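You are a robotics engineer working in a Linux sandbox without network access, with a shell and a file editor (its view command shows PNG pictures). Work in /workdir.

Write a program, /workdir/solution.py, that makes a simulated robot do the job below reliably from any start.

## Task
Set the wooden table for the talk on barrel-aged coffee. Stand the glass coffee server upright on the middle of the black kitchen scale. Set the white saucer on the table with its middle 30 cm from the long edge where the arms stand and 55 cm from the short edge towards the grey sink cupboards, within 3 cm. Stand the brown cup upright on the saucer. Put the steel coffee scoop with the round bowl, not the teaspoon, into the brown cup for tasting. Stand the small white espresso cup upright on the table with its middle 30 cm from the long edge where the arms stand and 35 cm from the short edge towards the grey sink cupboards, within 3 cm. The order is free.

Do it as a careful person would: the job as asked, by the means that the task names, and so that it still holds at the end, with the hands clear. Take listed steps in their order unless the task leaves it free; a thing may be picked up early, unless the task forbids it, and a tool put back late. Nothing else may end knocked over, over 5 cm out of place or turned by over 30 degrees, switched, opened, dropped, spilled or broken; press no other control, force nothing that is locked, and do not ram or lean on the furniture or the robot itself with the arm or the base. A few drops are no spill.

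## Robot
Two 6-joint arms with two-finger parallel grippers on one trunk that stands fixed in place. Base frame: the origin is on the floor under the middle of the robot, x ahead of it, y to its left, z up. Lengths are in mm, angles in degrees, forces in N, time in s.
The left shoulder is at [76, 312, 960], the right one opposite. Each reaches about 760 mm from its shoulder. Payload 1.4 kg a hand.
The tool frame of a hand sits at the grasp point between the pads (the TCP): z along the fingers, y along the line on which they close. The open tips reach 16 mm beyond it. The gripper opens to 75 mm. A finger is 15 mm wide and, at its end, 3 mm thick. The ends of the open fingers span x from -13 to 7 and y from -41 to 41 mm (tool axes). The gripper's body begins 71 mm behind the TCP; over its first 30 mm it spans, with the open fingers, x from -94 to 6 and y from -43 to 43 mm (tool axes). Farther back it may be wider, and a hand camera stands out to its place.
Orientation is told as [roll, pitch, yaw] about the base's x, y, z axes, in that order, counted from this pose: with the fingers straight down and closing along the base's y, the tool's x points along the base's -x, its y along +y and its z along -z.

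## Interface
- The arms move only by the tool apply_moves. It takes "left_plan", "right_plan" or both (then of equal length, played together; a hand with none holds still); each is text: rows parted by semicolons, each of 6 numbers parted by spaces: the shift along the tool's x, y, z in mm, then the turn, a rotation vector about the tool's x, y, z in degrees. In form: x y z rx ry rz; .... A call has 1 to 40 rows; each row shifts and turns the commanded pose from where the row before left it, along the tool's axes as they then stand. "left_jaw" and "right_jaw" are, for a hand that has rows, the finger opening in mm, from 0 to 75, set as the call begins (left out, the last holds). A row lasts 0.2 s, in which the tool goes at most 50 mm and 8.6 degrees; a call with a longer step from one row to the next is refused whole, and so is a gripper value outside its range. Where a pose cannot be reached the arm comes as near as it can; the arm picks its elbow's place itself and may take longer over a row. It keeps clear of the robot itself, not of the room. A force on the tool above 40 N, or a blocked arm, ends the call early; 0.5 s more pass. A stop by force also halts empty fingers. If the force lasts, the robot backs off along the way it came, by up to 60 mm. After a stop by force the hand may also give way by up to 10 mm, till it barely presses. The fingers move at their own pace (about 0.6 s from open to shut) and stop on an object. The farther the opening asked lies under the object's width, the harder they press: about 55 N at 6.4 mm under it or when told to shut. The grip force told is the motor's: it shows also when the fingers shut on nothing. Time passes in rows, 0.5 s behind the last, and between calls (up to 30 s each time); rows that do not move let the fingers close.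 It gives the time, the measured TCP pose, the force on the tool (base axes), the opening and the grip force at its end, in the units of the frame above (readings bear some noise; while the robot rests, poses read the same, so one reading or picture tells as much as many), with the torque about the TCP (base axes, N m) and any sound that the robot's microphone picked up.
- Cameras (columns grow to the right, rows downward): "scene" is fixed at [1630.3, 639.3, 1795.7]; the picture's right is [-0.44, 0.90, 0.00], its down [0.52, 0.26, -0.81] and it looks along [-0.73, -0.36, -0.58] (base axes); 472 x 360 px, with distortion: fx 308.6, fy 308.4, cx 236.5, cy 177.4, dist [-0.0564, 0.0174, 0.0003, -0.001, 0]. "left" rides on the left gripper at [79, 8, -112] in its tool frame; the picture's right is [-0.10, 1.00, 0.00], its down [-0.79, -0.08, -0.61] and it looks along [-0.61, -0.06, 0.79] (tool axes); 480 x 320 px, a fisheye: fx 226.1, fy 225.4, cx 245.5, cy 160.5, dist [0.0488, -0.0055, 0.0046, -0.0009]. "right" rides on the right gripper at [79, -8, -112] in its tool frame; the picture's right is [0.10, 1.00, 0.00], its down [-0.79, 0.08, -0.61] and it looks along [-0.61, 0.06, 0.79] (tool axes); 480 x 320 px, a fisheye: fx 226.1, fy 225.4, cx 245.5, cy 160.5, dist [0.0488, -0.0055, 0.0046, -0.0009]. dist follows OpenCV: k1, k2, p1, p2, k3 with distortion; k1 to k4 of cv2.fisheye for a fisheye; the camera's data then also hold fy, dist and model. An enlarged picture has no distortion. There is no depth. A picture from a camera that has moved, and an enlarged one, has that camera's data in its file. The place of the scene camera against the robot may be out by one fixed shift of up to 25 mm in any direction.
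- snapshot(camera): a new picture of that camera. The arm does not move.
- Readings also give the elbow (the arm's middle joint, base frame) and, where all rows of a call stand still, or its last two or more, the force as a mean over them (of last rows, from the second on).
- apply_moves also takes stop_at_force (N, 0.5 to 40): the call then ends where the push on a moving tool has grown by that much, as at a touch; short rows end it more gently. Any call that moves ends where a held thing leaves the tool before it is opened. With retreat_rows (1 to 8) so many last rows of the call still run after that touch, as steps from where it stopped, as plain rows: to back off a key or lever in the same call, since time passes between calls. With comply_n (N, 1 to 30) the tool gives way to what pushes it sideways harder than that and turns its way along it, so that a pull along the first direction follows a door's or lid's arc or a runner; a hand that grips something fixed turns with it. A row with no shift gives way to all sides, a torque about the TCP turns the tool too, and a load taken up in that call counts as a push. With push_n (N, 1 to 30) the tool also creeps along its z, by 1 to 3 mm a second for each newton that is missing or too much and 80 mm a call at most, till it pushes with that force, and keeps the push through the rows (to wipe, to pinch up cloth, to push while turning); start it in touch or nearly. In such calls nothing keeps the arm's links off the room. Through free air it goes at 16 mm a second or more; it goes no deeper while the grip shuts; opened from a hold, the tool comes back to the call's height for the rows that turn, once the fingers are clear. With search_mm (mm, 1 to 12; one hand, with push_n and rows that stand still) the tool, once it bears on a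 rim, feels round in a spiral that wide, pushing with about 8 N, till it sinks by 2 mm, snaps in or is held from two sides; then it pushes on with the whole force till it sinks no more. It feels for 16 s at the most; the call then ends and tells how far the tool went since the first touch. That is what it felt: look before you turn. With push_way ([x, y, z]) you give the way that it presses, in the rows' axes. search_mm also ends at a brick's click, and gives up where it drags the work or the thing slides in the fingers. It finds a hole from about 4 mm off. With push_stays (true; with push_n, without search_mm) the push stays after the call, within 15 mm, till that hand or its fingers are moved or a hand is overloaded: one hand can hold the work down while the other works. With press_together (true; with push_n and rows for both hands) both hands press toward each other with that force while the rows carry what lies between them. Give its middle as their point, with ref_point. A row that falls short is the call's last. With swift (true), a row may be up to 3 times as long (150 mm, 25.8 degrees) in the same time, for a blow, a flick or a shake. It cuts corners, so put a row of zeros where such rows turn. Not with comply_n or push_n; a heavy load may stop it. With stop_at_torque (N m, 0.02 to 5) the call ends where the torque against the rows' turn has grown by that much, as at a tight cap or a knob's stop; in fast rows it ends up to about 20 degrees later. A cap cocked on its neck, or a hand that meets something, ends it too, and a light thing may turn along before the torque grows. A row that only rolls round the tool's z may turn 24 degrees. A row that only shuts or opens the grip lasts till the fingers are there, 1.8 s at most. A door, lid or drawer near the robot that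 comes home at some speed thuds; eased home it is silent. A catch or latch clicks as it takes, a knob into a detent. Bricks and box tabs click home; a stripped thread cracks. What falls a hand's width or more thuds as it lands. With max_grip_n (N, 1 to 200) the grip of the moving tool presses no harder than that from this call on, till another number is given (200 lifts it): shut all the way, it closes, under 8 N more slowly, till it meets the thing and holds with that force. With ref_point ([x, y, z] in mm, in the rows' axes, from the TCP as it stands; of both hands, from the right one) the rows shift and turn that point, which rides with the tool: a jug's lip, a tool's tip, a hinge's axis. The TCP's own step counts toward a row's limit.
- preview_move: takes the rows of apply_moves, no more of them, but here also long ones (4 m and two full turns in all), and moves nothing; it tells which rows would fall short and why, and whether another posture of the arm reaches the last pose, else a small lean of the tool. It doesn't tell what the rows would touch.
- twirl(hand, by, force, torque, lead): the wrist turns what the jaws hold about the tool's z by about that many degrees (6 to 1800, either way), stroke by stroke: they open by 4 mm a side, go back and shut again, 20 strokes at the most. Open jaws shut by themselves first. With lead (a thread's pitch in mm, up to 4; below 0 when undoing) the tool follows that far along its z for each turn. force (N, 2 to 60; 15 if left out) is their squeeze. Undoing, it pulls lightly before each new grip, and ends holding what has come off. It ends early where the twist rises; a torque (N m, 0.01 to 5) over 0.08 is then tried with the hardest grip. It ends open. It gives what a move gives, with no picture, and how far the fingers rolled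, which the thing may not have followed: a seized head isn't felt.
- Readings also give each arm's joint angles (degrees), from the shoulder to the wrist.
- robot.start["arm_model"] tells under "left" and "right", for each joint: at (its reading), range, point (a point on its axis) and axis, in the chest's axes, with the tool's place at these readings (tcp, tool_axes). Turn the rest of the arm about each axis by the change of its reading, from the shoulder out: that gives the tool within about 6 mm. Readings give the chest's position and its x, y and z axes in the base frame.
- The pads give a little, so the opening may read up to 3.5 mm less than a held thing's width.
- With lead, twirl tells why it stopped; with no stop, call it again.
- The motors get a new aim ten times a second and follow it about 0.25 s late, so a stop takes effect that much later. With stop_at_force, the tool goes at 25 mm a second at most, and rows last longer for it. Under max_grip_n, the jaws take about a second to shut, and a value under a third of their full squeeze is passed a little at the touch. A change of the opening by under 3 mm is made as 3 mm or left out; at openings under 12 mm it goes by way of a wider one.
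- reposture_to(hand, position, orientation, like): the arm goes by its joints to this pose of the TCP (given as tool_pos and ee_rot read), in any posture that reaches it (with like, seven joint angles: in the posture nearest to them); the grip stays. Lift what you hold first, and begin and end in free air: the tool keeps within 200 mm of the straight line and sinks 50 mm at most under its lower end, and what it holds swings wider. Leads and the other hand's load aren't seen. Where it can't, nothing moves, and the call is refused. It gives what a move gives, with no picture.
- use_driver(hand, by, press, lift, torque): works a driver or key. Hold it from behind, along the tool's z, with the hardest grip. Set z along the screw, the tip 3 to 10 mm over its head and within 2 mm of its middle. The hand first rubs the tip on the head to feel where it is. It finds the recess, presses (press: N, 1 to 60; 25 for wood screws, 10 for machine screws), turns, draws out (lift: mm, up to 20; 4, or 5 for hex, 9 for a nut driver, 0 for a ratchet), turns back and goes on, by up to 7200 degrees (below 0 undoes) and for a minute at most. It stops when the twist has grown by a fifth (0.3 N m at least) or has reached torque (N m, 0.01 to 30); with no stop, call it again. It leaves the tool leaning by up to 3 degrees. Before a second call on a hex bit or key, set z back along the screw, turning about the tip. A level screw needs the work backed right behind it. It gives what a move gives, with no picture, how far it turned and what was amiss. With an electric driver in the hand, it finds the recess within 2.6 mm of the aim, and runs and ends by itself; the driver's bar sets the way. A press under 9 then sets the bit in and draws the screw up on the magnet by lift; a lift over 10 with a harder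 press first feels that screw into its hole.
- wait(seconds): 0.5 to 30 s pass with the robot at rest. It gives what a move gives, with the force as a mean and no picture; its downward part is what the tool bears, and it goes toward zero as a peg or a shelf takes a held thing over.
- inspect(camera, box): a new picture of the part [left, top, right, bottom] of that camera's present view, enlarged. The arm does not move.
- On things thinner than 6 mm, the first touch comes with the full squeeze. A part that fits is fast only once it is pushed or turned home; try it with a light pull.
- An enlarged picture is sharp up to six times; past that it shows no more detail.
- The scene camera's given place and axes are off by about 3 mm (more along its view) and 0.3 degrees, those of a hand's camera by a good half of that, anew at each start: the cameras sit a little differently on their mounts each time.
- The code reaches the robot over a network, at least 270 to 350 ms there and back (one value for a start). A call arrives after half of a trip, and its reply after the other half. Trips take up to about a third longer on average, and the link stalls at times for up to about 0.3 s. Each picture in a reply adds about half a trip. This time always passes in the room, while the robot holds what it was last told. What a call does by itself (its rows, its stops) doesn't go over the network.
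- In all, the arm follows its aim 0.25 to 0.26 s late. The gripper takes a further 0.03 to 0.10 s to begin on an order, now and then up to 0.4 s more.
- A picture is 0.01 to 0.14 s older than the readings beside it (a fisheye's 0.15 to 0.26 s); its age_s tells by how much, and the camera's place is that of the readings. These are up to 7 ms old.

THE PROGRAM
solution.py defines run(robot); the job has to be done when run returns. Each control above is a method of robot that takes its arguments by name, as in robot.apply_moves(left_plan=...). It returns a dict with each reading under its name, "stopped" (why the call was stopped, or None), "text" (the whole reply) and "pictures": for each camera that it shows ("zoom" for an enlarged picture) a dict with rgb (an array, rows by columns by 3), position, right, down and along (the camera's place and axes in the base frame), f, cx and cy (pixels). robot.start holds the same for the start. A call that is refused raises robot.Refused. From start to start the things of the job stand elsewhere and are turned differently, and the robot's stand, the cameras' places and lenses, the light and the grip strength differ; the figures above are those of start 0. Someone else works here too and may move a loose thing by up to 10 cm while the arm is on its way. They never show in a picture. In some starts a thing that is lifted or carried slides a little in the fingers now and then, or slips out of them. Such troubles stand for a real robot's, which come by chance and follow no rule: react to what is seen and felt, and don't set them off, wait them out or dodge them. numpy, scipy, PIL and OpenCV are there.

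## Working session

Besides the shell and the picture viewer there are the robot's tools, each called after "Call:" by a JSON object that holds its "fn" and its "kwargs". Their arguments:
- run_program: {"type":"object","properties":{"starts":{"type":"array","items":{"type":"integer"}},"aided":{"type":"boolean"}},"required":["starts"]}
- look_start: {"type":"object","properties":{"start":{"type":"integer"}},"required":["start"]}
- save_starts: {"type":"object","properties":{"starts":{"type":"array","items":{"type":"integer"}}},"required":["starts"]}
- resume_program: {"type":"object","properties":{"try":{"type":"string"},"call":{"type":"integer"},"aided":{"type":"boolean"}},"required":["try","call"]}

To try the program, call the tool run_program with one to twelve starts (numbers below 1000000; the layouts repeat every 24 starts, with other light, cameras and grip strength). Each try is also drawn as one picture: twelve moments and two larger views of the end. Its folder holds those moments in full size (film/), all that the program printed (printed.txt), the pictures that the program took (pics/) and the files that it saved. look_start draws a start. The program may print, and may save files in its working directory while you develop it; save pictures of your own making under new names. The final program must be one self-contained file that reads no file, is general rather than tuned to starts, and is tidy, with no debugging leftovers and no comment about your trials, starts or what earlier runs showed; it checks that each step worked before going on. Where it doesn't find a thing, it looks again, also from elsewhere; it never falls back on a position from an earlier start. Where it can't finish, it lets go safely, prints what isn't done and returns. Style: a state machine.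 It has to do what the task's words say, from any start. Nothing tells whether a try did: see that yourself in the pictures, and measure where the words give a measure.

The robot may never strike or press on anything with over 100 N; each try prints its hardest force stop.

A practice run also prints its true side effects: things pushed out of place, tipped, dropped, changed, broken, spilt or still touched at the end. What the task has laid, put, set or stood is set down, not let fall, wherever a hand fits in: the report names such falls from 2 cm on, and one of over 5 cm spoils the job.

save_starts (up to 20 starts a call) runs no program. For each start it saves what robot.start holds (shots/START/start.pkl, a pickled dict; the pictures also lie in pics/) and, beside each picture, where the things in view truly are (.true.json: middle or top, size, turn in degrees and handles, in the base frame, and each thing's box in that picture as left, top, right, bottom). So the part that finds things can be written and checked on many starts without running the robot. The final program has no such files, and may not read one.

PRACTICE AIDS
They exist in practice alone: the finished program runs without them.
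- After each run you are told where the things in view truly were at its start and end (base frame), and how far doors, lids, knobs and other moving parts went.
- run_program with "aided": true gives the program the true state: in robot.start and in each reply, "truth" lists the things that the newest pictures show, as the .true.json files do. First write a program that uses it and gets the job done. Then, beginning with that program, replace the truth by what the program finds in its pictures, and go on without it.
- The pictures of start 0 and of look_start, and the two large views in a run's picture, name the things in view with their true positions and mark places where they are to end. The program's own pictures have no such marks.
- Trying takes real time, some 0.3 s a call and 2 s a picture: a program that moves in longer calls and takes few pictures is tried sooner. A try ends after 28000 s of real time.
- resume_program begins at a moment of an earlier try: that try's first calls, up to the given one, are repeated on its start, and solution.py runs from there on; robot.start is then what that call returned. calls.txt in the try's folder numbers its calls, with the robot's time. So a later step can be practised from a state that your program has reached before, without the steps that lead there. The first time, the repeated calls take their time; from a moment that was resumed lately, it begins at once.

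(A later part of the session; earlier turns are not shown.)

```bash
cd /workdir; cat src/25_grips.py src/30_things.py
```

```text
# ---------------------------------------------------------------- ways to hold the things

@dataclass
class Grips:
    """Ways to hold a thing: tool poses in its frame, at the hold and just before it, and their costs.

    The first `sliding` of them are too weak to lift it, and only slide it over the table.
    """
    holds: np.ndarray
    entries: np.ndarray
    costs: np.ndarray
    opening: float
    sliding: int = 0


def leaning(tilt, lowest=None):
    """Tool pose with the fingers tilted from the vertical towards +x, their lowest corner at a height."""
    angle = np.radians(tilt)
    height = 0.0 if lowest is None else lowest + 16.0 * np.cos(angle) + 7.0 * abs(np.sin(angle))
    return shift(z=height) @ turn("y", -np.asarray(tilt)) @ DOWN


def wall_grips(radius, height, flare, depth):
    """A cup is pinched by its wall, away from the handle, with the fingers tilted along the wall."""
    around, way, tilt = grid(np.arange(60.0, 301.0, 15.0), [-90.0, 90.0], [0.0, 15.0, 30.0, 40.0, 48.0, 56.0])
    wall = turn("z", around) @ shift(radius, 0.0, height) @ turn("y", flare) @ turn("z", way)
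    holds = wall @ shift(-9.0 * (1.0 - tilt / 50.0)) @ leaning(tilt, -depth)
    return Grips(holds, shift(z=depth + 18.0) @ holds, 0.2 * ((tilt - 30.0) / 26.0) ** 2, 34.0)


def rim_grips():
    """The saucer is pinched by its rim, one finger under it, with the fingers along its slope."""
    around, roll = grid(np.arange(0.0, 360.0, 7.5), [-90.0, 90.0])
    hold = leaning(62.0) @ turn("z", roll)
    return Grips(turn("z", around) @ shift(-62.0, 0.0, 23.0) @ hold,
                 turn("z", around) @ shift(-102.0, 0.0, 31.0) @ hold, 0.0 * roll, 27.0)


def handle_grips():
    """The server is lifted with one finger through its handle; a pinch across the handle can turn it."""
    tilt, roll, x, z = np.array([(55, 0, 62, 64), (40, 0, 68, 62), (0, 180, 76, 75), (-15, 180, 79, 78),
                                 (-26, 180, 81, 82), (-34, 180, 82, 90), (-41, 180, 79, 96)]).T
    across = shift(x, 0.0, z) @ turn("z", 180.0) @ leaning(tilt) @ turn("z", roll) @ shift(z=-16.0)
    way, skew, slope = grid([-1.0, 1.0], [30.0, 22.0, 14.0, 5.0], [70.0, 67.0])
    tip = shift(np.minimum(14.0, 10.0 + 0.3 * skew), 0.0, -17.0) @ leaning(slope) @ shift(-7.0, 0.0, -16.0)
    through = shift(79.0, 0.0, 72.0) @ turn("y", -8.0) @ turn("z", way * (90.0 + skew)) @ tip
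    holds = np.concatenate([across, through])
    costs = np.r_[1.0 + 0.0 * tilt, ((skew - 16.0) / 13.0) ** 2 + (70.0 - slope) / 6.0]
    return Grips(holds, holds @ shift(z=-48.0), costs, 26.0, sliding=len(across))


def stem_grips():
    """The scoop is held across its handle, near the end, with the fingers' backs clear of its bowl."""
    way, tilt = grid([0.0, 180.0], [-30.0, -15.0, 0.0, 15.0, 30.0, 45.0])
    way, tilt = (values[(way == 0.0) | (tilt > -30.0)] for values in (way, tilt))
    holds = shift(100.0) @ turn("z", way) @ shift(-10.0 * np.sin(np.radians(tilt))) @ leaning(tilt, 1.5)
    return Grips(holds, holds @ shift(z=-40.0), 0.1 * (tilt / 45.0) ** 2, 36.0)


# ---------------------------------------------------------------- the things and how they look

AROUND = np.arange(0.0, 360.0, 15.0)
NEAR_SIDE = np.arange(-90.0, 91.0, 15.0)
FAR_SIDE = NEAR_SIDE + 180.0


@dataclass
class Contrast:
    """Pairs of points; at the first of a pair the channel is higher, by about the given size."""
    channel: str
    size: float
    high: np.ndarray
    low: np.ndarray
    weight: float = 1.0


def rim(channel, size, radius, height, angles=AROUND, gaps=(1.3, 3.5), weight=1.0):
    """A round edge, seen from +x and above, with the higher values inside it (outside, for negative gaps)."""
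    facing = np.cos(np.radians(angles))[:, None]
    inward = ring(-1.0, 0.0, angles) * (1.0 - 0.3 * abs(facing)) + [0.0, 0.0, 0.7] * facing
    high, low = (np.vstack([ring(radius, height, angles) + sign * gap * inward for gap in gaps]) for sign in (1, -1))
    return Contrast(channel, size, high, low, weight)


def flank(channel, size, corners, weight=1.0):
    """The side of a round body, through (radius, height) corners, with the higher values inside."""
    high, low = (np.vstack([curve(corners, 5) + [sign * gap, 0.0, 0.0] for gap in (1.5, 3.5)]) for sign in (-1, 1))
    return Contrast(channel, size, high, low, weight)


def curve(corners, count):
    """Evenly spread points on a line through (x, z) corners in a thing's plane of symmetry."""
    corners = np.array(corners, float)
    length = np.r_[0.0, np.cumsum(norm(np.diff(corners, axis=0)))]
    x, z = (np.interp(np.linspace(0, length[-1], count), length, values) for values in corners.T)
    return np.stack([x, 0 * x, z], -1)


def oblong(half_x, half_y, height, gap):
    """Points along the straight sides of a rectangle that is grown by gap."""
    t = np.linspace(-0.8, 0.8, 7)
    sides = [np.stack([x + 0 * t, y + 0 * t, height + 0 * t], -1) for sign in (-1, 1)
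             for x, y in ((sign * (half_x + gap), t * half_y), (t * half_x, sign * (half_y + gap)))]
    return np.vstack(sides)


@dataclass(eq=False)
class Thing:
    """A thing's shape in its own frame (origin under its axis, handle along x) and where it is.

    body: contrasts that look alike from all sides, given with x towards the camera.
    flanks: contrasts at its outline on either side.
    faces: contrasts that turn with the thing.
    handle: middle line of the handle, with its channel, its contrast and how far beside it to compare.
    discs: (radius, height) of slices through the body.
    blocks: upright boxes (x, half length, half width, corner radius, top) that enclose it.
    seat: (x, radius, height) of the round patch on which another thing can stand.
    seated: the body and flanks that it shows on the thing it belongs on, if they differ.
    lift, highest: how high it is carried over whatever it passes, and over the table at most.
    """
    name: str
    body: list
    discs: list
    blocks: list
    flanks: list = field(default_factory=list)
    faces: list = field(default_factory=list)
    handle: tuple = None
    seat: tuple = None
    seated: dict = field(default_factory=dict)
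    grips: Grips = None
    weight: float = 0.0
    lift: float = 18.0
    highest: float = 85.0
    upright: bool = True
    pose: np.ndarray = None
    rests_on: "Thing" = None
    belongs_on: "Thing" = None
    tries: int = 0

    @property
    def place(self):
        return self.pose[:2, 3]

    @property
    def seat_point(self):
        return (self.pose @ [self.seat[0], 0.0, self.seat[2], 1.0])[:3]


def make_things():
    saucer = Thing(
        "saucer",
        body=[rim("white", 0.6, 74.5, 18.5, weight=3.0),
              Contrast("white", 0.6, ring(58.0, 14.0, AROUND), ring(100.0, 0.0, AROUND))],
        discs=[(32.0, 1.0), (54.0, 10.0), (75.0, 19.0)],
        blocks=[(0.0, 0.0, 0.0, 75.0, 20.0)],
        seat=(0.0, 45.0, 6.0), grips=rim_grips(), weight=2.0)
    cup = Thing(
        "brown cup",
        body=[rim("white", 0.6, 49.5, 58.0, weight=3.0),
              rim("light", 0.15, 45.0, 58.5, gaps=(-2.2,)),
              Contrast("dark", 0.6, ring(46.5, 42.0, NEAR_SIDE / 2), ring(44.0, 50.0, 180.0 + NEAR_SIDE / 2))],
        flanks=[flank("dark", 0.5, [(38.0, 15.0), (45.5, 32.0)], weight=0.5)],
        discs=[(24.0, 1.0), (36.0, 14.0), (45.0, 32.0), (48.0, 45.0), (49.5, 59.0)],
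        blocks=[(0.0, 0.0, 0.0, 50.0, 59.0), (58.0, 12.0, 0.0, 6.0, 52.0)],
        handle=(curve([(53, 48), (63, 48), (71, 40), (71, 30), (64, 21), (50, 18)], 12), "dark", 0.4, 7.5),
        grips=wall_grips(47.5, 59.0, 8.0, 22.0), weight=2.5)
    espresso = Thing(
        "espresso cup",
        body=[rim("white", 0.5, 36.5, 43.0, weight=3.0),
              rim("light", 0.15, 32.2, 43.5, gaps=(-2.2,)),
              Contrast("plain", 0.4, ring(24.0, 43.5, AROUND), ring(70.0, 10.0, AROUND))],
        flanks=[flank("white", 0.4, [(29.5, 12.0), (34.0, 24.0)], weight=0.5)],
        discs=[(20.0, 1.0), (28.0, 10.0), (34.0, 24.0), (36.5, 44.0)],
        blocks=[(0.0, 0.0, 0.0, 37.0, 44.0), (44.0, 8.0, 0.0, 5.0, 39.0)],
        handle=(curve([(40, 36), (48, 35), (53, 29), (53, 21), (48, 14), (38, 11)], 12), "white", 0.25, 6.0),
        grips=wall_grips(34.7, 44.0, 12.0, 19.0), weight=1.2, lift=14.0)
    server = Thing(
        "server",
        body=[rim("dark", 0.6, 56.0, 6.0, NEAR_SIDE * 0.6),
              rim("dark", 0.6, 43.0, 110.0, FAR_SIDE, weight=0.7),
              rim("dark", 0.5, 42.5, 110.5, NEAR_SIDE * 0.8, gaps=(-1.3, -3.0)),
              rim("dark", 0.5, 22.0, 124.5),
              Contrast("dark", 1.0, ring(43.0, 98.0, NEAR_SIDE), ring(90.0, 0.0, NEAR_SIDE))],
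        flanks=[flank("dark", 0.6, [(44.8, 89.0), (43.8, 107.0)], weight=0.6),
                flank("dark", 0.6, [(58.0, 15.0), (56.5, 24.0), (54.0, 33.0)], weight=0.6)],
        discs=[(52.0, 2.0), (62.0, 15.0), (54.0, 42.0), (47.0, 65.0), (43.0, 88.0), (44.0, 117.0)],
        blocks=[(0.0, 0.0, 0.0, 62.0, 45.0), (0.0, 0.0, 0.0, 54.0, 85.0), (-4.0, 3.0, 0.0, 44.0, 120.0),
                (0.0, 0.0, 0.0, 22.0, 129.0), (64.0, 15.0, 0.0, 6.0, 114.0)],
        handle=(curve([(52, 112), (58, 110), (67, 102), (75, 89), (80, 74), (80, 60), (76.5, 48), (69, 40), (63, 41),
                       (48, 82)], 26), "dark", 0.5, 7.5),
        seated=dict(body=[rim("warm", 0.4, 59.5, 10.0, NEAR_SIDE * 0.9, gaps=(2.0, 4.0), weight=2.0),
                          rim("dark", 0.4, 22.0, 124.5, weight=0.7)],
                    flanks=[flank("warm", 0.4, [(60.5, 16.0), (57.0, 32.0), (52.0, 48.0)], weight=0.5)]),
        grips=handle_grips(), weight=6.3, lift=23.0, highest=54.0)
    scoop = Thing(
        "scoop",
        body=[rim("plain", 0.4, 19.7, 24.0, weight=2.0),
              Contrast("plain", 0.4, ring(10.0, 24.0, AROUND), ring(42.0, 8.0, AROUND))],
        discs=[(18.0, 1.0), (20.0, 12.0), (20.0, 24.0)],
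        blocks=[(0.0, 0.0, 0.0, 21.0, 25.0), (48.0, 26.0, 0.0, 5.0, 25.0), (98.0, 24.0, 0.0, 6.0, 19.0)],
        handle=(curve([(26, 23), (124, 8)], 16), "plain", 0.3, 6.5),
        grips=stem_grips(), weight=0.4, highest=160.0, upright=False)
    display = np.array([[-88.0, y, 18.0] for y in (-26.0, -22.0, 22.0, 26.0)])
    scale = Thing(
        "scale",
        body=[Contrast("plain", 0.5, ring(78.0, 18.0, AROUND), ring(150.0, 0.0, AROUND))],
        faces=[Contrast("plain", 0.5, *[np.vstack([oblong(110.0, 85.0, 14.0, sign * gap) for gap in (3.0, 8.0)])
                                        for sign in (-1, 1)], weight=3.0),
               Contrast("light", 0.6, display, display + [26.0, 0.0, 0.0], weight=0.5)],
        discs=[(85.0, 18.0)],
        blocks=[(0.0, 95.0, 70.0, 15.0, 19.0), (-86.0, 0.0, 55.0, 10.0, 23.0)],
        seat=(18.0, 90.0, 18.0))
    server.belongs_on, cup.belongs_on, scoop.belongs_on = scale, saucer, cup
    return scale, saucer, cup, server, espresso, scoop


def channel_at(picture, channel, points):
    """Values of a channel at (n, m, 3) points, and whether the picture shows them."""
    pixels = picture.project(points)
    return picture.sample(picture.channels[channel], pixels), picture.sample(picture.visible, pixels) > 0.99


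def contrast_votes(marks, picture):
    """For (contrast, poses) pairs, the weighted agreement at each pose and the share that is in view."""
    agreement = seen = 0.0
    total = sum(contrast.weight for contrast, _ in marks)
    for contrast, poses in marks:
        high, high_seen = channel_at(picture, contrast.channel, apply(poses, contrast.high))
        low, low_seen = channel_at(picture, contrast.channel, apply(poses, contrast.low))
        both = high_seen & low_seen
        agreement = agreement + (np.tanh((high - low) / contrast.size) * both).mean(1) * contrast.weight / total
        seen = seen + both.mean(1) * contrast.weight / total
    return agreement, seen


def camera_from(poses, picture):
    """Where the picture's camera lies in the frame of each pose."""
    return np.einsum("nij,ni->nj", poses[:, :3, :3], picture.pose[:3, 3] - poses[:, :3, 3])


def body_votes(thing, poses, picture):
    if poses[0, 2, 3] > 3.0:
        thing = replace(thing, **thing.seated)
    eye = camera_from(poses, picture)
    facing = poses @ turn("z", heading(eye))
    marks = [(contrast, facing) for contrast in thing.body]
    for contrast in thing.flanks:
        grazing = np.degrees(np.arccos(np.minimum(contrast.high[:, 0].mean() / norm(eye[:, :2]), 0.9)))
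        marks += [(contrast, facing @ turn("z", sign * grazing)) for sign in (-1, 1)]
    return contrast_votes(marks, picture)


def turn_votes(thing, poses, picture):
    """Like body_votes, for the parts that tell how the thing is turned."""
    if thing.handle is None:
        return contrast_votes([(contrast, poses) for contrast in thing.faces], picture)
    line, channel, size, beside = thing.handle
    eye = camera_from(poses, picture)[:, None]
    ray = line - eye
    across = np.cross(np.gradient(line, axis=0), ray)
    across *= beside / (norm(across)[..., None] + 1e-6)
    middle, seen = channel_at(picture, channel, apply(poses, line))
    for radius, height in thing.discs:
        seen &= norm(eye[..., :2] + ray[..., :2] * (height - eye[..., 2:]) / ray[..., 2:]) > radius + 2.0
    sides = [channel_at(picture, channel, apply(poses, line + sign * across))[0] for sign in (-1, 1)]
    step = (middle - np.maximum(*sides) + middle - np.mean(sides, 0)) / 2
    return (np.tanh(step / size) * seen).mean(1), seen.mean(1)


def tally(votes, thing, poses, pictures):
    """Agreement and share in view, summed over pictures; sharper pictures count for more."""
    agreement = seen = 0.0
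    for picture in pictures:
        sharpness = np.minimum(1.0, 1.3 * picture.shot["f"] / picture.range_of(poses[:, :3, 3])) ** 2
        more_agreement, more_seen = votes(thing, poses, picture)
        agreement, seen = agreement + sharpness * more_agreement, seen + sharpness * more_seen
    return agreement, seen


def likeness(thing, poses, pictures, turned=True):
    """How well the pictures show the thing at each pose: about 0 for not at all, up to 1."""
    agreement, seen = tally(body_votes, thing, poses, pictures)
    score = agreement / np.maximum(seen, 0.5)
    if turned and (thing.handle or thing.faces):
        agreement, seen = tally(turn_votes, thing, poses, pictures)
        score = score + 0.5 * (agreement - 0.3 * seen) / max(np.max(seen), 0.5)
    return score


def polish(thing, pose, pictures, reach=5.0, rise=0.0, lean=0.0):
    """The likeliest pose within about this reach of the given one, by ever narrower sampling; its likeness."""
    pictures = [picture for picture in pictures if picture.shows(pose[:3, 3], 150.0)] or pictures[:1]
    spread = np.array([reach, reach, rise, lean, lean, 5.0 * bool(thing.handle or thing.faces)]) + 1e-3
    draws = np.random.default_rng(1).standard_normal((160, 6))
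    middle, shape = np.zeros(6), np.diag(spread)
    for _ in range(7):
        changes = middle + np.vstack([draws, -draws]) @ shape.T
        scores = likeness(thing, nudge(pose, changes), pictures)
        order = np.argsort(0.01 * ((changes / spread) ** 2).sum(1) - scores)[:20]
        steps = changes[order] - middle
        middle, shape = changes[order].mean(0), np.linalg.cholesky(steps.T @ steps / 20 + np.diag((spread / 100) ** 2))
    return nudge(pose, middle), scores[order].mean()


def search(thing, pictures, places):
    """The best upright pose of the thing near one of the places (x, y, z), and its likeness."""
    poses = shift(*places.T)
    scores = likeness(thing, poses, pictures, turned=False)
    poses = poses[np.argsort(-scores)[:150 if thing.faces else 40]]
    if thing.handle or thing.faces:
        poses = (poses[:, None] @ turn("z", np.arange(0.0, 360.0, 4.0))).reshape(-1, 4, 4)
        poses = poses[np.argsort(-likeness(thing, poses, pictures))]
    return polish(thing, poses[0], pictures)
```

```bash
cd /workdir; cat src/50_plan.py src/55_scene.py
```

```text
# ---------------------------------------------------------------- room to move

def hand_balls(gap):
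    """Balls (x, y, z, radius) in the tool frame that fill the fingers, and those that fill the rest."""
    fingers = [(x, side * (gap / 2 + radius), z, radius)
               for z, radius, xs in ((14.0, 2.0, (-6.0, 5.0)), (-5.0, 4.5, (-25.0, 2.0)),
                                     (-28.0, 8.0, (-48.0, -24.0, -1.0)), (-56.0, 12.0, (-78.0, -42.0, -6.0)))
               for x in xs for side in (-1, 1)]
    rail = [(x, y, -86.0, 18.0) for x in (-78.0, -44.0, -10.0) for y in (-28.0, 28.0)]
    rest = [(-44.0, 0.0, -120.0, 36.0), (-44.0, 0.0, -166.0, 44.0),
            (10.0, 0.0, -120.0, 14.0), (45.0, 0.0, -120.0, 14.0), (84.0, 0.0, -118.0, 27.0)]
    return np.array(fingers), np.array(rail + rest)


UPPER_ARM_BALLS = np.array([(0.0, 0.0, z, 44.0) for z in np.linspace(0.0, UPPER_ARM, 6)])
FOREARM_BALLS = np.array([(x, 0.0, FOREARM_RISE, 40.0) for x in np.linspace(45.0, FOREARM, 5)])


def carry_balls(pose, balls):
    moved = apply(pose, balls[:, :3])
    return np.concatenate([moved, np.broadcast_to(balls[:, 3:], moved.shape[:-1] + (1,))], -1)


def thing_balls(thing):
    points = [ring(radius, height, AROUND[::2]) for radius, height in thing.discs]
    points += [thing.handle[0][::3]] if thing.handle else []
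    return np.pad(np.vstack(points), ((0, 0), (0, 1)), constant_values=2.0)


def block_offsets(thing, points):
    """For each of the thing's blocks, how far beside it and how far above it the points lie, given in its frame."""
    x, y, z = np.moveaxis(points.astype(np.float32), -1, 0)
    for middle, length, width, radius, top in thing.blocks:
        yield np.hypot((abs(x - middle) - length).clip(0.0), (abs(y) - width).clip(0.0)) - radius, z - top


def block_distance(thing, points):
    """Distance of points, given in the thing's frame, from its blocks; below zero inside."""
    return np.min([np.hypot(beside.clip(0.0), above.clip(0.0)) + np.maximum(beside, above).clip(None, 0.0)
                   for beside, above in block_offsets(thing, points)], 0)


def headroom(balls, things, margin):
    """For each set of balls, how high it passes over those things that come within the margin of it."""
    least, radius = np.full(balls.shape[:-2], 200.0), balls[..., 3] + margin
    for thing in things:
        for beside, above in block_offsets(thing, apply(np.linalg.inv(thing.pose), balls[..., :3])):
            dip = np.sqrt((radius ** 2 - beside.clip(0.0) ** 2).clip(0.0)) - margin
            least = np.minimum(least, np.where(beside < radius, above - dip, 200.0).min(-1))
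    return least


def clearance(balls, things):
    """For each set of balls, the least room between it and the things."""
    least = np.full(balls.shape[:-2], 200.0)
    for thing in things:
        distance = block_distance(thing, apply(np.linalg.inv(thing.pose), balls[..., :3]))
        least = np.minimum(least, (distance - balls[..., 3]).min(-1))
    return least


def arm_balls(arm, joints, gap):
    """The fingers' balls, and those of the rest of the hand and of the arm, at these joint readings."""
    shoulder, elbow, _, _, tool = arm.frames(joints)
    fingers, rest = (carry_balls(tool, balls) for balls in hand_balls(gap))
    return fingers, np.concatenate([rest, carry_balls(elbow, FOREARM_BALLS), carry_balls(shoulder, UPPER_ARM_BALLS)], -2)


def arm_outlines(arm):
    """Convex bodies, as (points, margin), that cover the arm where it stands."""
    parts = [(apply(arm.pose(), part), 3.0) for part in gripper_parts(arm.gap)]
    return parts + [(ball[None, :3], ball[3] + 3.0) for ball in arm_balls(arm, arm.joints, arm.gap)[1]]


def arm_clearance(arm, joints, gap, things, touched=()):
    """Room between the arm and the things, the table and itself; the fingers may touch some things."""
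    fingers, rest = arm_balls(arm, joints, gap)
    camera, upper_arm = rest[..., 10:11, :], rest[..., -len(UPPER_ARM_BALLS):, :]
    own = (norm(upper_arm[..., :3] - camera[..., :3]) - upper_arm[..., 3] - camera[..., 3]).min(-1)
    table = np.where((rest[..., :11, 2] - rest[..., :11, 3]).min(-1) < 0.0, 0.0, 200.0)
    return np.min([own, table, clearance(rest, things),
                   clearance(fingers, [thing for thing in things if thing not in touched])], 0)


def slack(joints):
    """Degrees that are left to the nearest joint limit or to a nearly stretched elbow."""
    left = np.minimum(joints - JOINT_LOW, JOINT_HIGH - joints).min(-1)
    return np.minimum(left + 1.0, 0.6 * (joints[..., 2] - JOINT_LOW[2] - 8.0))


def shortfall(value, least, ample):
    """A cost that is 0 at an ample value, 1 at the least one and infinite below."""
    return np.where(value < least, np.inf, ((ample - value).clip(0.0) / (ample - least)) ** 2)


def raised(joints, degrees):
    return joints - np.multiply.outer(degrees, [0.0, 1.0, 0.0, 0.0, 0.0, 0.0])


def hovering(joints):
    """The posture from which the hand comes down to this one."""
    return raised(joints, 7.0)


def route(arm, start, end, gap, things):
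    """Waypoints for an empty hand from one posture to another, clear of the things."""
    ways = [np.array([start, (2 * start + end) / 3, (start + 2 * end) / 3, end])]
    for first, last in itertools.product((0.0, 12.0, 24.0, 36.0), repeat=2):
        ways.append(np.array([start, raised(start, first), raised(end, last), end]))
    ways = np.array(ways)
    share = np.linspace(0.1, 0.9, 7)[:, None, None, None]
    samples = ways[:, :-1] * (1 - share) + ways[:, 1:] * share
    lowest = arm_balls(arm, samples, gap)[0][..., 2].min(-1)
    room = np.minimum(arm_clearance(arm, samples, gap, things), lowest)
    length = abs(np.diff(ways, axis=1)).max(-1).sum(-1)
    best = np.argmin((((60.0 - room).clip(0.0) / 30.0) ** 4).mean((0, 2)) + length / 200.0)
    return ways[best, 1:]


# ---------------------------------------------------------------- planning one thing's way

@dataclass
class Transfer:
    """One pick and place: who holds the thing how, where it goes by which poses, and how far it has got."""
    thing: Thing
    arm: Arm
    grip: int
    start: np.ndarray
    goal: np.ndarray
    way: np.ndarray
    cost: float
    gap: float = None
    passed: int = 0
    returning: bool = False
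    lowering: bool = False

    @property
    def hold(self):
        return self.thing.grips.holds[self.grip]

    @property
    def entry(self):
        return self.thing.grips.entries[self.grip]

    @property
    def slides(self):
        return self.grip < self.thing.grips.sliding

    @property
    def load(self):
        centre = np.linalg.inv(self.hold) @ [0.0, 0.0, 0.4 * self.thing.discs[-1][1], 1.0]
        return NO_LOAD if self.slides else self.thing.weight * centre

    def stretch_end(self):
        """Where on the way to stop next: a little further on, or where it has risen to pass over something."""
        ahead = self.way[self.passed:]
        length = np.cumsum(norm(np.diff((ahead @ self.hold)[:, :3, 3], axis=0)))
        risen = self.thing.upright & (ahead[1:, 2, 3] > max(ahead[0, 2, 3] + 3.0, ahead[:, 2, 3].max() - 5.0))
        return self.passed + 1 + int(np.argmax((length > 65.0) | (length >= length[-1]) | risen))


def hold_costs(arm, thing, poses, others, support=None):
    """Costs, by pose of the thing and by grip, of coming to it and holding it there."""
    grips = thing.grips
    tools = poses[:, None] @ grips.holds
    held = arm.solve(tools)
    costs = shortfall(slack(held), 1.0, 14.0)
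    costs[poses[:, 2, 3] > 3.0, :grips.sliding] = np.inf
    reached = np.nonzero(np.isfinite(costs))
    entered = arm.solve_near(poses[reached[0]] @ grips.entries[reached[1]])
    joints = np.stack([held[reached], entered, hovering(entered)])
    room = arm_clearance(arm, joints, grips.opening, others, [support]).min(0, initial=200.0)
    costs[reached] += shortfall(room, 8.0, 40.0) + shortfall(slack(entered), 0.0, 3.0)
    return costs


def lines_between(arm, thing, hold, goal):
    """Straight and bowed lines of poses from where the thing is to the goal, and their costs."""
    share = np.linspace(0.0, 1.0, 25)
    change = difference(thing.pose, goal)
    if thing.upright:
        line = nudge(thing.pose, share[:, None] * change)
    else:
        joints = arm.solve_near(np.array([thing.pose, shift(z=50.0 * (goal[2, 3] > 3.0)) @ goal]) @ hold)
        line = arm.pose(joints[0] + share[:, None] * (joints[1] - joints[0])) @ np.linalg.inv(hold)
    side, bow, peak = (np.r_[straight, values] for straight, values
                       in zip((0.0, 0.0, 0.5), grid([-1.0, 1.0], [40.0, 85.0, 140.0, 220.0], [0.25, 0.5, 0.75])))
    arch = np.sin(np.pi / 2 * np.minimum(share / peak[:, None], (1.0 - share) / (1.0 - peak[:, None])))
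    aside = (side * bow)[:, None] * arch / (norm(change[:2]) + 20.0)
    return shift(-aside * change[1], aside * change[0]) @ line, bow / 400.0


def skimming(arm, thing, hold, ways, others, margin):
    """The ways with each pose just high enough to pass over the table and over what is within the margin."""
    body = carry_balls(ways, thing_balls(thing))
    balls = np.concatenate([body, *arm_balls(arm, arm.solve_near(ways @ hold), 10.0)], -2)
    rise = thing.lift - np.minimum(body[..., 2].min(-1), headroom(balls, others, margin))
    height = maximum_filter1d(ways[..., 2, 3] + rise, 3)
    return shift(z=height - ways[..., 2, 3]) @ ways


def best_way(arm, thing, grip, goal, others, table):
    """The cheapest way on which this arm can carry the thing, and its cost; low ways are the cheap ones."""
    hold = thing.grips.holds[grip]
    ways, costs = lines_between(arm, thing, hold, goal)
    if grip >= thing.grips.sliding:
        ways = np.concatenate([skimming(arm, thing, hold, ways, others, margin) for margin in (8.0, 18.0)])
        costs = np.tile(costs, 2)
    joints, body = arm.solve_near(ways @ hold), carry_balls(ways, thing_balls(thing))
    risk = shortfall(thing.highest - body[..., 2].min(-1), 0.0, thing.highest - thing.lift)
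    costs = costs + 0.5 * shortfall(slack(joints).min(1), 0.0, 10.0) + 0.5 * risk.max(1) + 2.0 * risk.mean(1)
    usable = np.isfinite(costs) & (abs(np.diff(joints, axis=1)).max((1, 2)) < 30.0)
    usable &= table.margin(ways[..., :3, 3]).min(1) > min(25.0, table.margin(thing.place) - 10.0)
    if not usable.any():
        return None, np.inf
    room = np.minimum(arm_clearance(arm, joints[usable], 10.0, others), clearance(body[usable], others))
    costs = costs[usable] + shortfall(room.min(1), 7.0, 20.0)
    return ways[usable][np.argmin(costs)], costs.min()


def way_back(transfer, others):
    """The transfer that leads back along the way it came, to the nearest spot where the thing can stand."""
    thing, arm = transfer.thing, transfer.arm
    way = transfer.way[transfer.passed::-1]
    spots = shift(z=-way[:, 2, 3]) @ way
    room = np.minimum(clearance(carry_balls(spots, thing_balls(thing)), others),
                      arm_clearance(arm, arm.solve_near(spots @ transfer.hold), thing.grips.opening, others))
    goal = transfer.start
    if thing.upright and room.max() > 7.0:
        stop = int(np.argmax(room > min(15.0, room.max() - 1.0)))
        way, goal = way[:stop + 1], spots[stop]
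    if not transfer.slides:
        way = skimming(arm, thing, transfer.hold, way, others, 8.0)
    return replace(transfer, goal=goal, way=way, passed=0, returning=True)


def best_transfer(arms, table, thing, goals, goal_costs, around, support=None):
    """The best single pick and place of the thing to one of the goal poses, or None."""
    others = [other for other in around if other.rests_on is not thing]
    if not len(goals) or any(other.upright and other.rests_on is thing for other in around):
        return None
    options = []
    for arm in arms:
        pick = hold_costs(arm, thing, thing.pose[None], around, thing.rests_on)[0] + thing.grips.costs
        if np.isfinite(pick).any():
            swing = abs(difference(thing.pose, goals)[:, 5]) if thing.upright else 0.0
            costs = hold_costs(arm, thing, goals, others, support) + pick + (goal_costs + swing / 400.0)[:, None]
            order = np.argsort(costs, axis=None)[:60]
            options += [(costs.flat[k], arm, *np.unravel_index(k, costs.shape)) for k in order if np.isfinite(costs.flat[k])]
    best = None
    for count, (cost, arm, goal, grip) in enumerate(sorted(options, key=lambda option: option[0])):
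        if best is not None and (cost > best.cost or count > 25):
            break
        way, more = best_way(arm, thing, grip, goals[goal], others, table)
        if cost + more < (np.inf if best is None else best.cost):
            best = Transfer(thing, arm, grip, thing.pose, goals[goal], way, cost + more)
    return best


def free_spots(table, thing, others, kept_free=()):
    """Poses on the bare table where the thing can wait, clear of the others and of the given balls."""
    yaws = np.arange(0.0, 360.0, 30.0) if thing.handle else [0.0]
    x, y, yaw = grid(np.arange(60.0, 360.0, 50.0), np.arange(100.0, TABLE_SIZE[1] - 99.0, 50.0), yaws)
    spots = shift(x + table.corner[0], y + table.corner[1]) @ turn("z", yaw)
    balls = carry_balls(spots, thing_balls(thing))
    room = np.minimum(clearance(balls, others), table.margin(balls).min(-1) + 10.0)
    if len(kept_free):
        inside = block_distance(thing, apply(np.linalg.inv(spots), kept_free[:, :3])) - kept_free[:, 3]
        room = np.minimum(room, inside.min(-1))
    costs = shortfall(room, 25.0, 60.0) + norm(spots[:, :2, 3] - thing.place) / 500.0
    keep = np.argsort(costs)[:min(np.isfinite(costs).sum(), 60000 // len(thing.grips.holds))]
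    return spots[keep], costs[keep]


def best_relay(arms, table, thing, goals, goal_costs, others, support):
    """The best move to a spot from which new grips, or the other arm, lead on to the goal; or None."""
    spots, costs = free_spots(table, thing, others)
    if not len(spots) or not len(goals):
        return None
    holds = np.hstack([hold_costs(arm, thing, spots, others) + thing.grips.costs / 2 for arm in arms])
    finish = np.hstack([hold_costs(arm, thing, goals, others, support) + thing.grips.costs / 2 for arm in arms])
    onward = (holds + (finish + goal_costs[:, None]).min(0)).min(1, initial=np.inf)
    onward = np.minimum(onward, (holds + (holds + (costs + onward)[:, None]).min(0, initial=np.inf)).min(1) + 3.0)
    useful = np.isfinite(onward)
    return best_transfer(arms, table, thing, spots[useful], (costs + 1.5 * onward)[useful], others)


def swept_balls(transfer):
    """Balls that fill the room which a transfer takes up."""
    arm, thing = transfer.arm, transfer.thing
    ends = np.array([thing.pose, transfer.goal])
    poses = np.concatenate([ends, transfer.way[::3]])
    joints = arm.solve_near(np.concatenate([poses @ transfer.hold, ends @ transfer.entry]))
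    balls = np.concatenate([part.reshape(-1, 4) for part in (*arm_balls(arm, joints, thing.grips.opening),
                                                             carry_balls(poses, thing_balls(thing)))])
    return balls[balls[:, 2] - balls[:, 3] < 150.0]


# ---------------------------------------------------------------- what stands where

REACH_DEPTH = 640.0
SURELY_SEEN, PLAINLY_SEEN, CLEARLY_SEEN, BARELY_SEEN, FAINTLY_SEEN = 0.9, 0.7, 0.55, 0.38, 0.25
STAYED = 14.0


def outline(thing, margin):
    return apply(thing.pose, thing_balls(thing)[:, :3]), margin


def stack_under(thing):
    """What the thing rests on, what that rests on, and so on."""
    return [] if thing.rests_on is None else [thing.rests_on] + stack_under(thing.rests_on)


def shows_its_turn(thing, pose, pictures):
    """Whether the parts that tell how the thing is turned are seen at this pose."""
    agreement, seen = tally(turn_votes, thing, pose[None], pictures)
    return bool(np.all(agreement > 0.35 * np.maximum(seen, 0.4)))


def holds_something(cup, picture):
    """Whether the picture looks well into the cup and shows more there than its plain white inside."""
    mouth = apply(cup.pose, np.vstack([ring(radius, 58.0, np.arange(0.0, 360.0, 4.0)) for radius in range(4, 35, 2)]))
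    pixels, distance = picture.project(mouth[None]), picture.range_of(mouth.mean(0))
    if picture.sample(picture.visible, pixels).min() < 0.99 or picture.pose[2, 3] - mouth[0, 2] < 0.55 * distance:
        return False
    light, millimetre = picture.channels["light"], picture.shot["f"] / distance
    detail = abs(blur(light, 1.5 * millimetre) - blur(light, 5.0 * millimetre))
    return np.quantile(picture.sample(detail, pixels), 0.9) > 0.08


class Scene:
    """The things on the table, and the search for them in pictures."""

    def __init__(self, rig):
        self.rig = rig
        self.things = make_things()

    def known(self, *without):
        return [thing for thing in self.things if thing.pose is not None and thing not in without]

    def put(self, thing, pose):
        """Note a thing's new pose, or None if it is lost; what rests on it has gone along."""
        if thing.pose is not None and pose is not None:
            for other in self.known():
                if thing in stack_under(other):
                    other.pose = shift(*(pose - thing.pose)[:3, 3]) @ other.pose
        thing.pose = pose
        thing.rests_on = thing.belongs_on if pose is not None and pose[2, 3] > 3.0 else None

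    def in_front_of(self, thing, picture):
        """The others that are nearer to the camera, without those under or on the thing."""
        return [other for other in self.known(thing, *stack_under(thing)) if thing not in stack_under(other)
                and picture.range_of(other.pose[:3, 3]) < picture.range_of(thing.pose[:3, 3])]

    def views_of(self, thing, pictures):
        """The pictures without what stands on the thing or in front of it."""
        on_top = [other for other in self.known() if thing in stack_under(other)]
        return [picture.without([outline(other, 2.0) for other in on_top + self.in_front_of(thing, picture)])
                for picture in pictures if picture.shows(thing.pose[:3, 3], 250.0)] or pictures[:1]

    def search(self, thing, pictures, reach=None):
        """The thing's best pose and likeness, on the bare table or where it belongs, within reach of its last place."""
        x, y = grid(np.arange(15.0, REACH_DEPTH, 6.0), np.arange(15.0, TABLE_SIZE[1] - 10.0, 6.0))
        places = np.stack([x, y, 0 * x], -1) + [*self.rig.table.corner, 0.0]
        if reach:
            places = places[norm(places[:, :2] - thing.place) < reach]
        beside = [other for other in self.known(thing) if thing not in (other.belongs_on, *stack_under(other))]
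        levels = [places[clearance(np.pad(places, ((0, 0), (0, 1)))[:, None], beside) > 10.0]]
        support = thing.belongs_on
        if support in self.known() and support.seat:
            seat = support.seat_point
            levels.append(places[norm(places[:, :2] - seat[:2]) < support.seat[1]] + [0.0, 0.0, seat[2]])
        return max([search(thing, pictures, level) for level in levels if len(level)],
                   key=lambda found: found[1], default=(thing.pose, 0.0))

    def sight(self, thing, pictures):
        """The thing's pose, at its last place or within a push of it; None if it is seen to be gone."""
        views = self.views_of(thing, pictures)
        here, score = polish(thing, thing.pose, views)
        hidden = tally(body_votes, thing, thing.pose[None], views)[1] < 0.5
        if score < SURELY_SEEN:
            other, better = self.search(thing, views, reach=130.0 if score < PLAINLY_SEEN else 7.0)
            telling = norm(other[:2, 3] - thing.place) > STAYED or shows_its_turn(thing, other, views)
            if telling and better > max(score + 0.15, PLAINLY_SEEN if hidden else CLEARLY_SEEN):
                return other
        if score > BARELY_SEEN:
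            return here
        return thing.pose if hidden else None

    def lies_in_cup(self, thing, hand_views):
        cup = thing.belongs_on
        return cup.pose is not None and any(
            holds_something(cup, view.without([outline(other, 2.0) for other in self.in_front_of(cup, view)]))
            for view in [self.rig.close_up(cup.place)] + hand_views)

    def survey(self, hand_views):
        """Find every thing; tell whether each one was seen, and near its last place."""
        pictures = self.rig.scan(REACH_DEPTH) + hand_views
        as_expected = True
        for thing in self.things:
            if not thing.upright and thing.rests_on:
                if self.lies_in_cup(thing, hand_views):
                    continue
                if not hand_views:
                    return False
                self.put(thing, None)
            pose = None if thing.pose is None else self.sight(thing, pictures)
            as_expected &= pose is not None and pose is not thing.pose and norm(pose[:2, 3] - thing.place) < 25.0
            if pose is None:
                pose, score = self.search(thing, pictures)
                pose = pose if score > (BARELY_SEEN if thing.upright else CLEARLY_SEEN) else None
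            self.put(thing, pose)
        return as_expected

    def notice_moves(self, place, held=None):
        """Whether something around this place no longer stands where it stood; its new pose is noted."""
        picture = self.rig.close_up(place, 220.0).without([outline(held, 14.0)] if held else [])
        moved = False
        for thing in self.known(held):
            if (thing.upright or not thing.rests_on) and picture.shows(thing.pose[:3, 3], 100.0):
                pose = self.sight(thing, [picture])
                if pose is None or norm(pose[:2, 3] - thing.place) > STAYED:
                    print(f"the {thing.name} has been moved")
                    self.put(thing, thing.pose if pose is None else pose)
                    moved = True
        return moved
```

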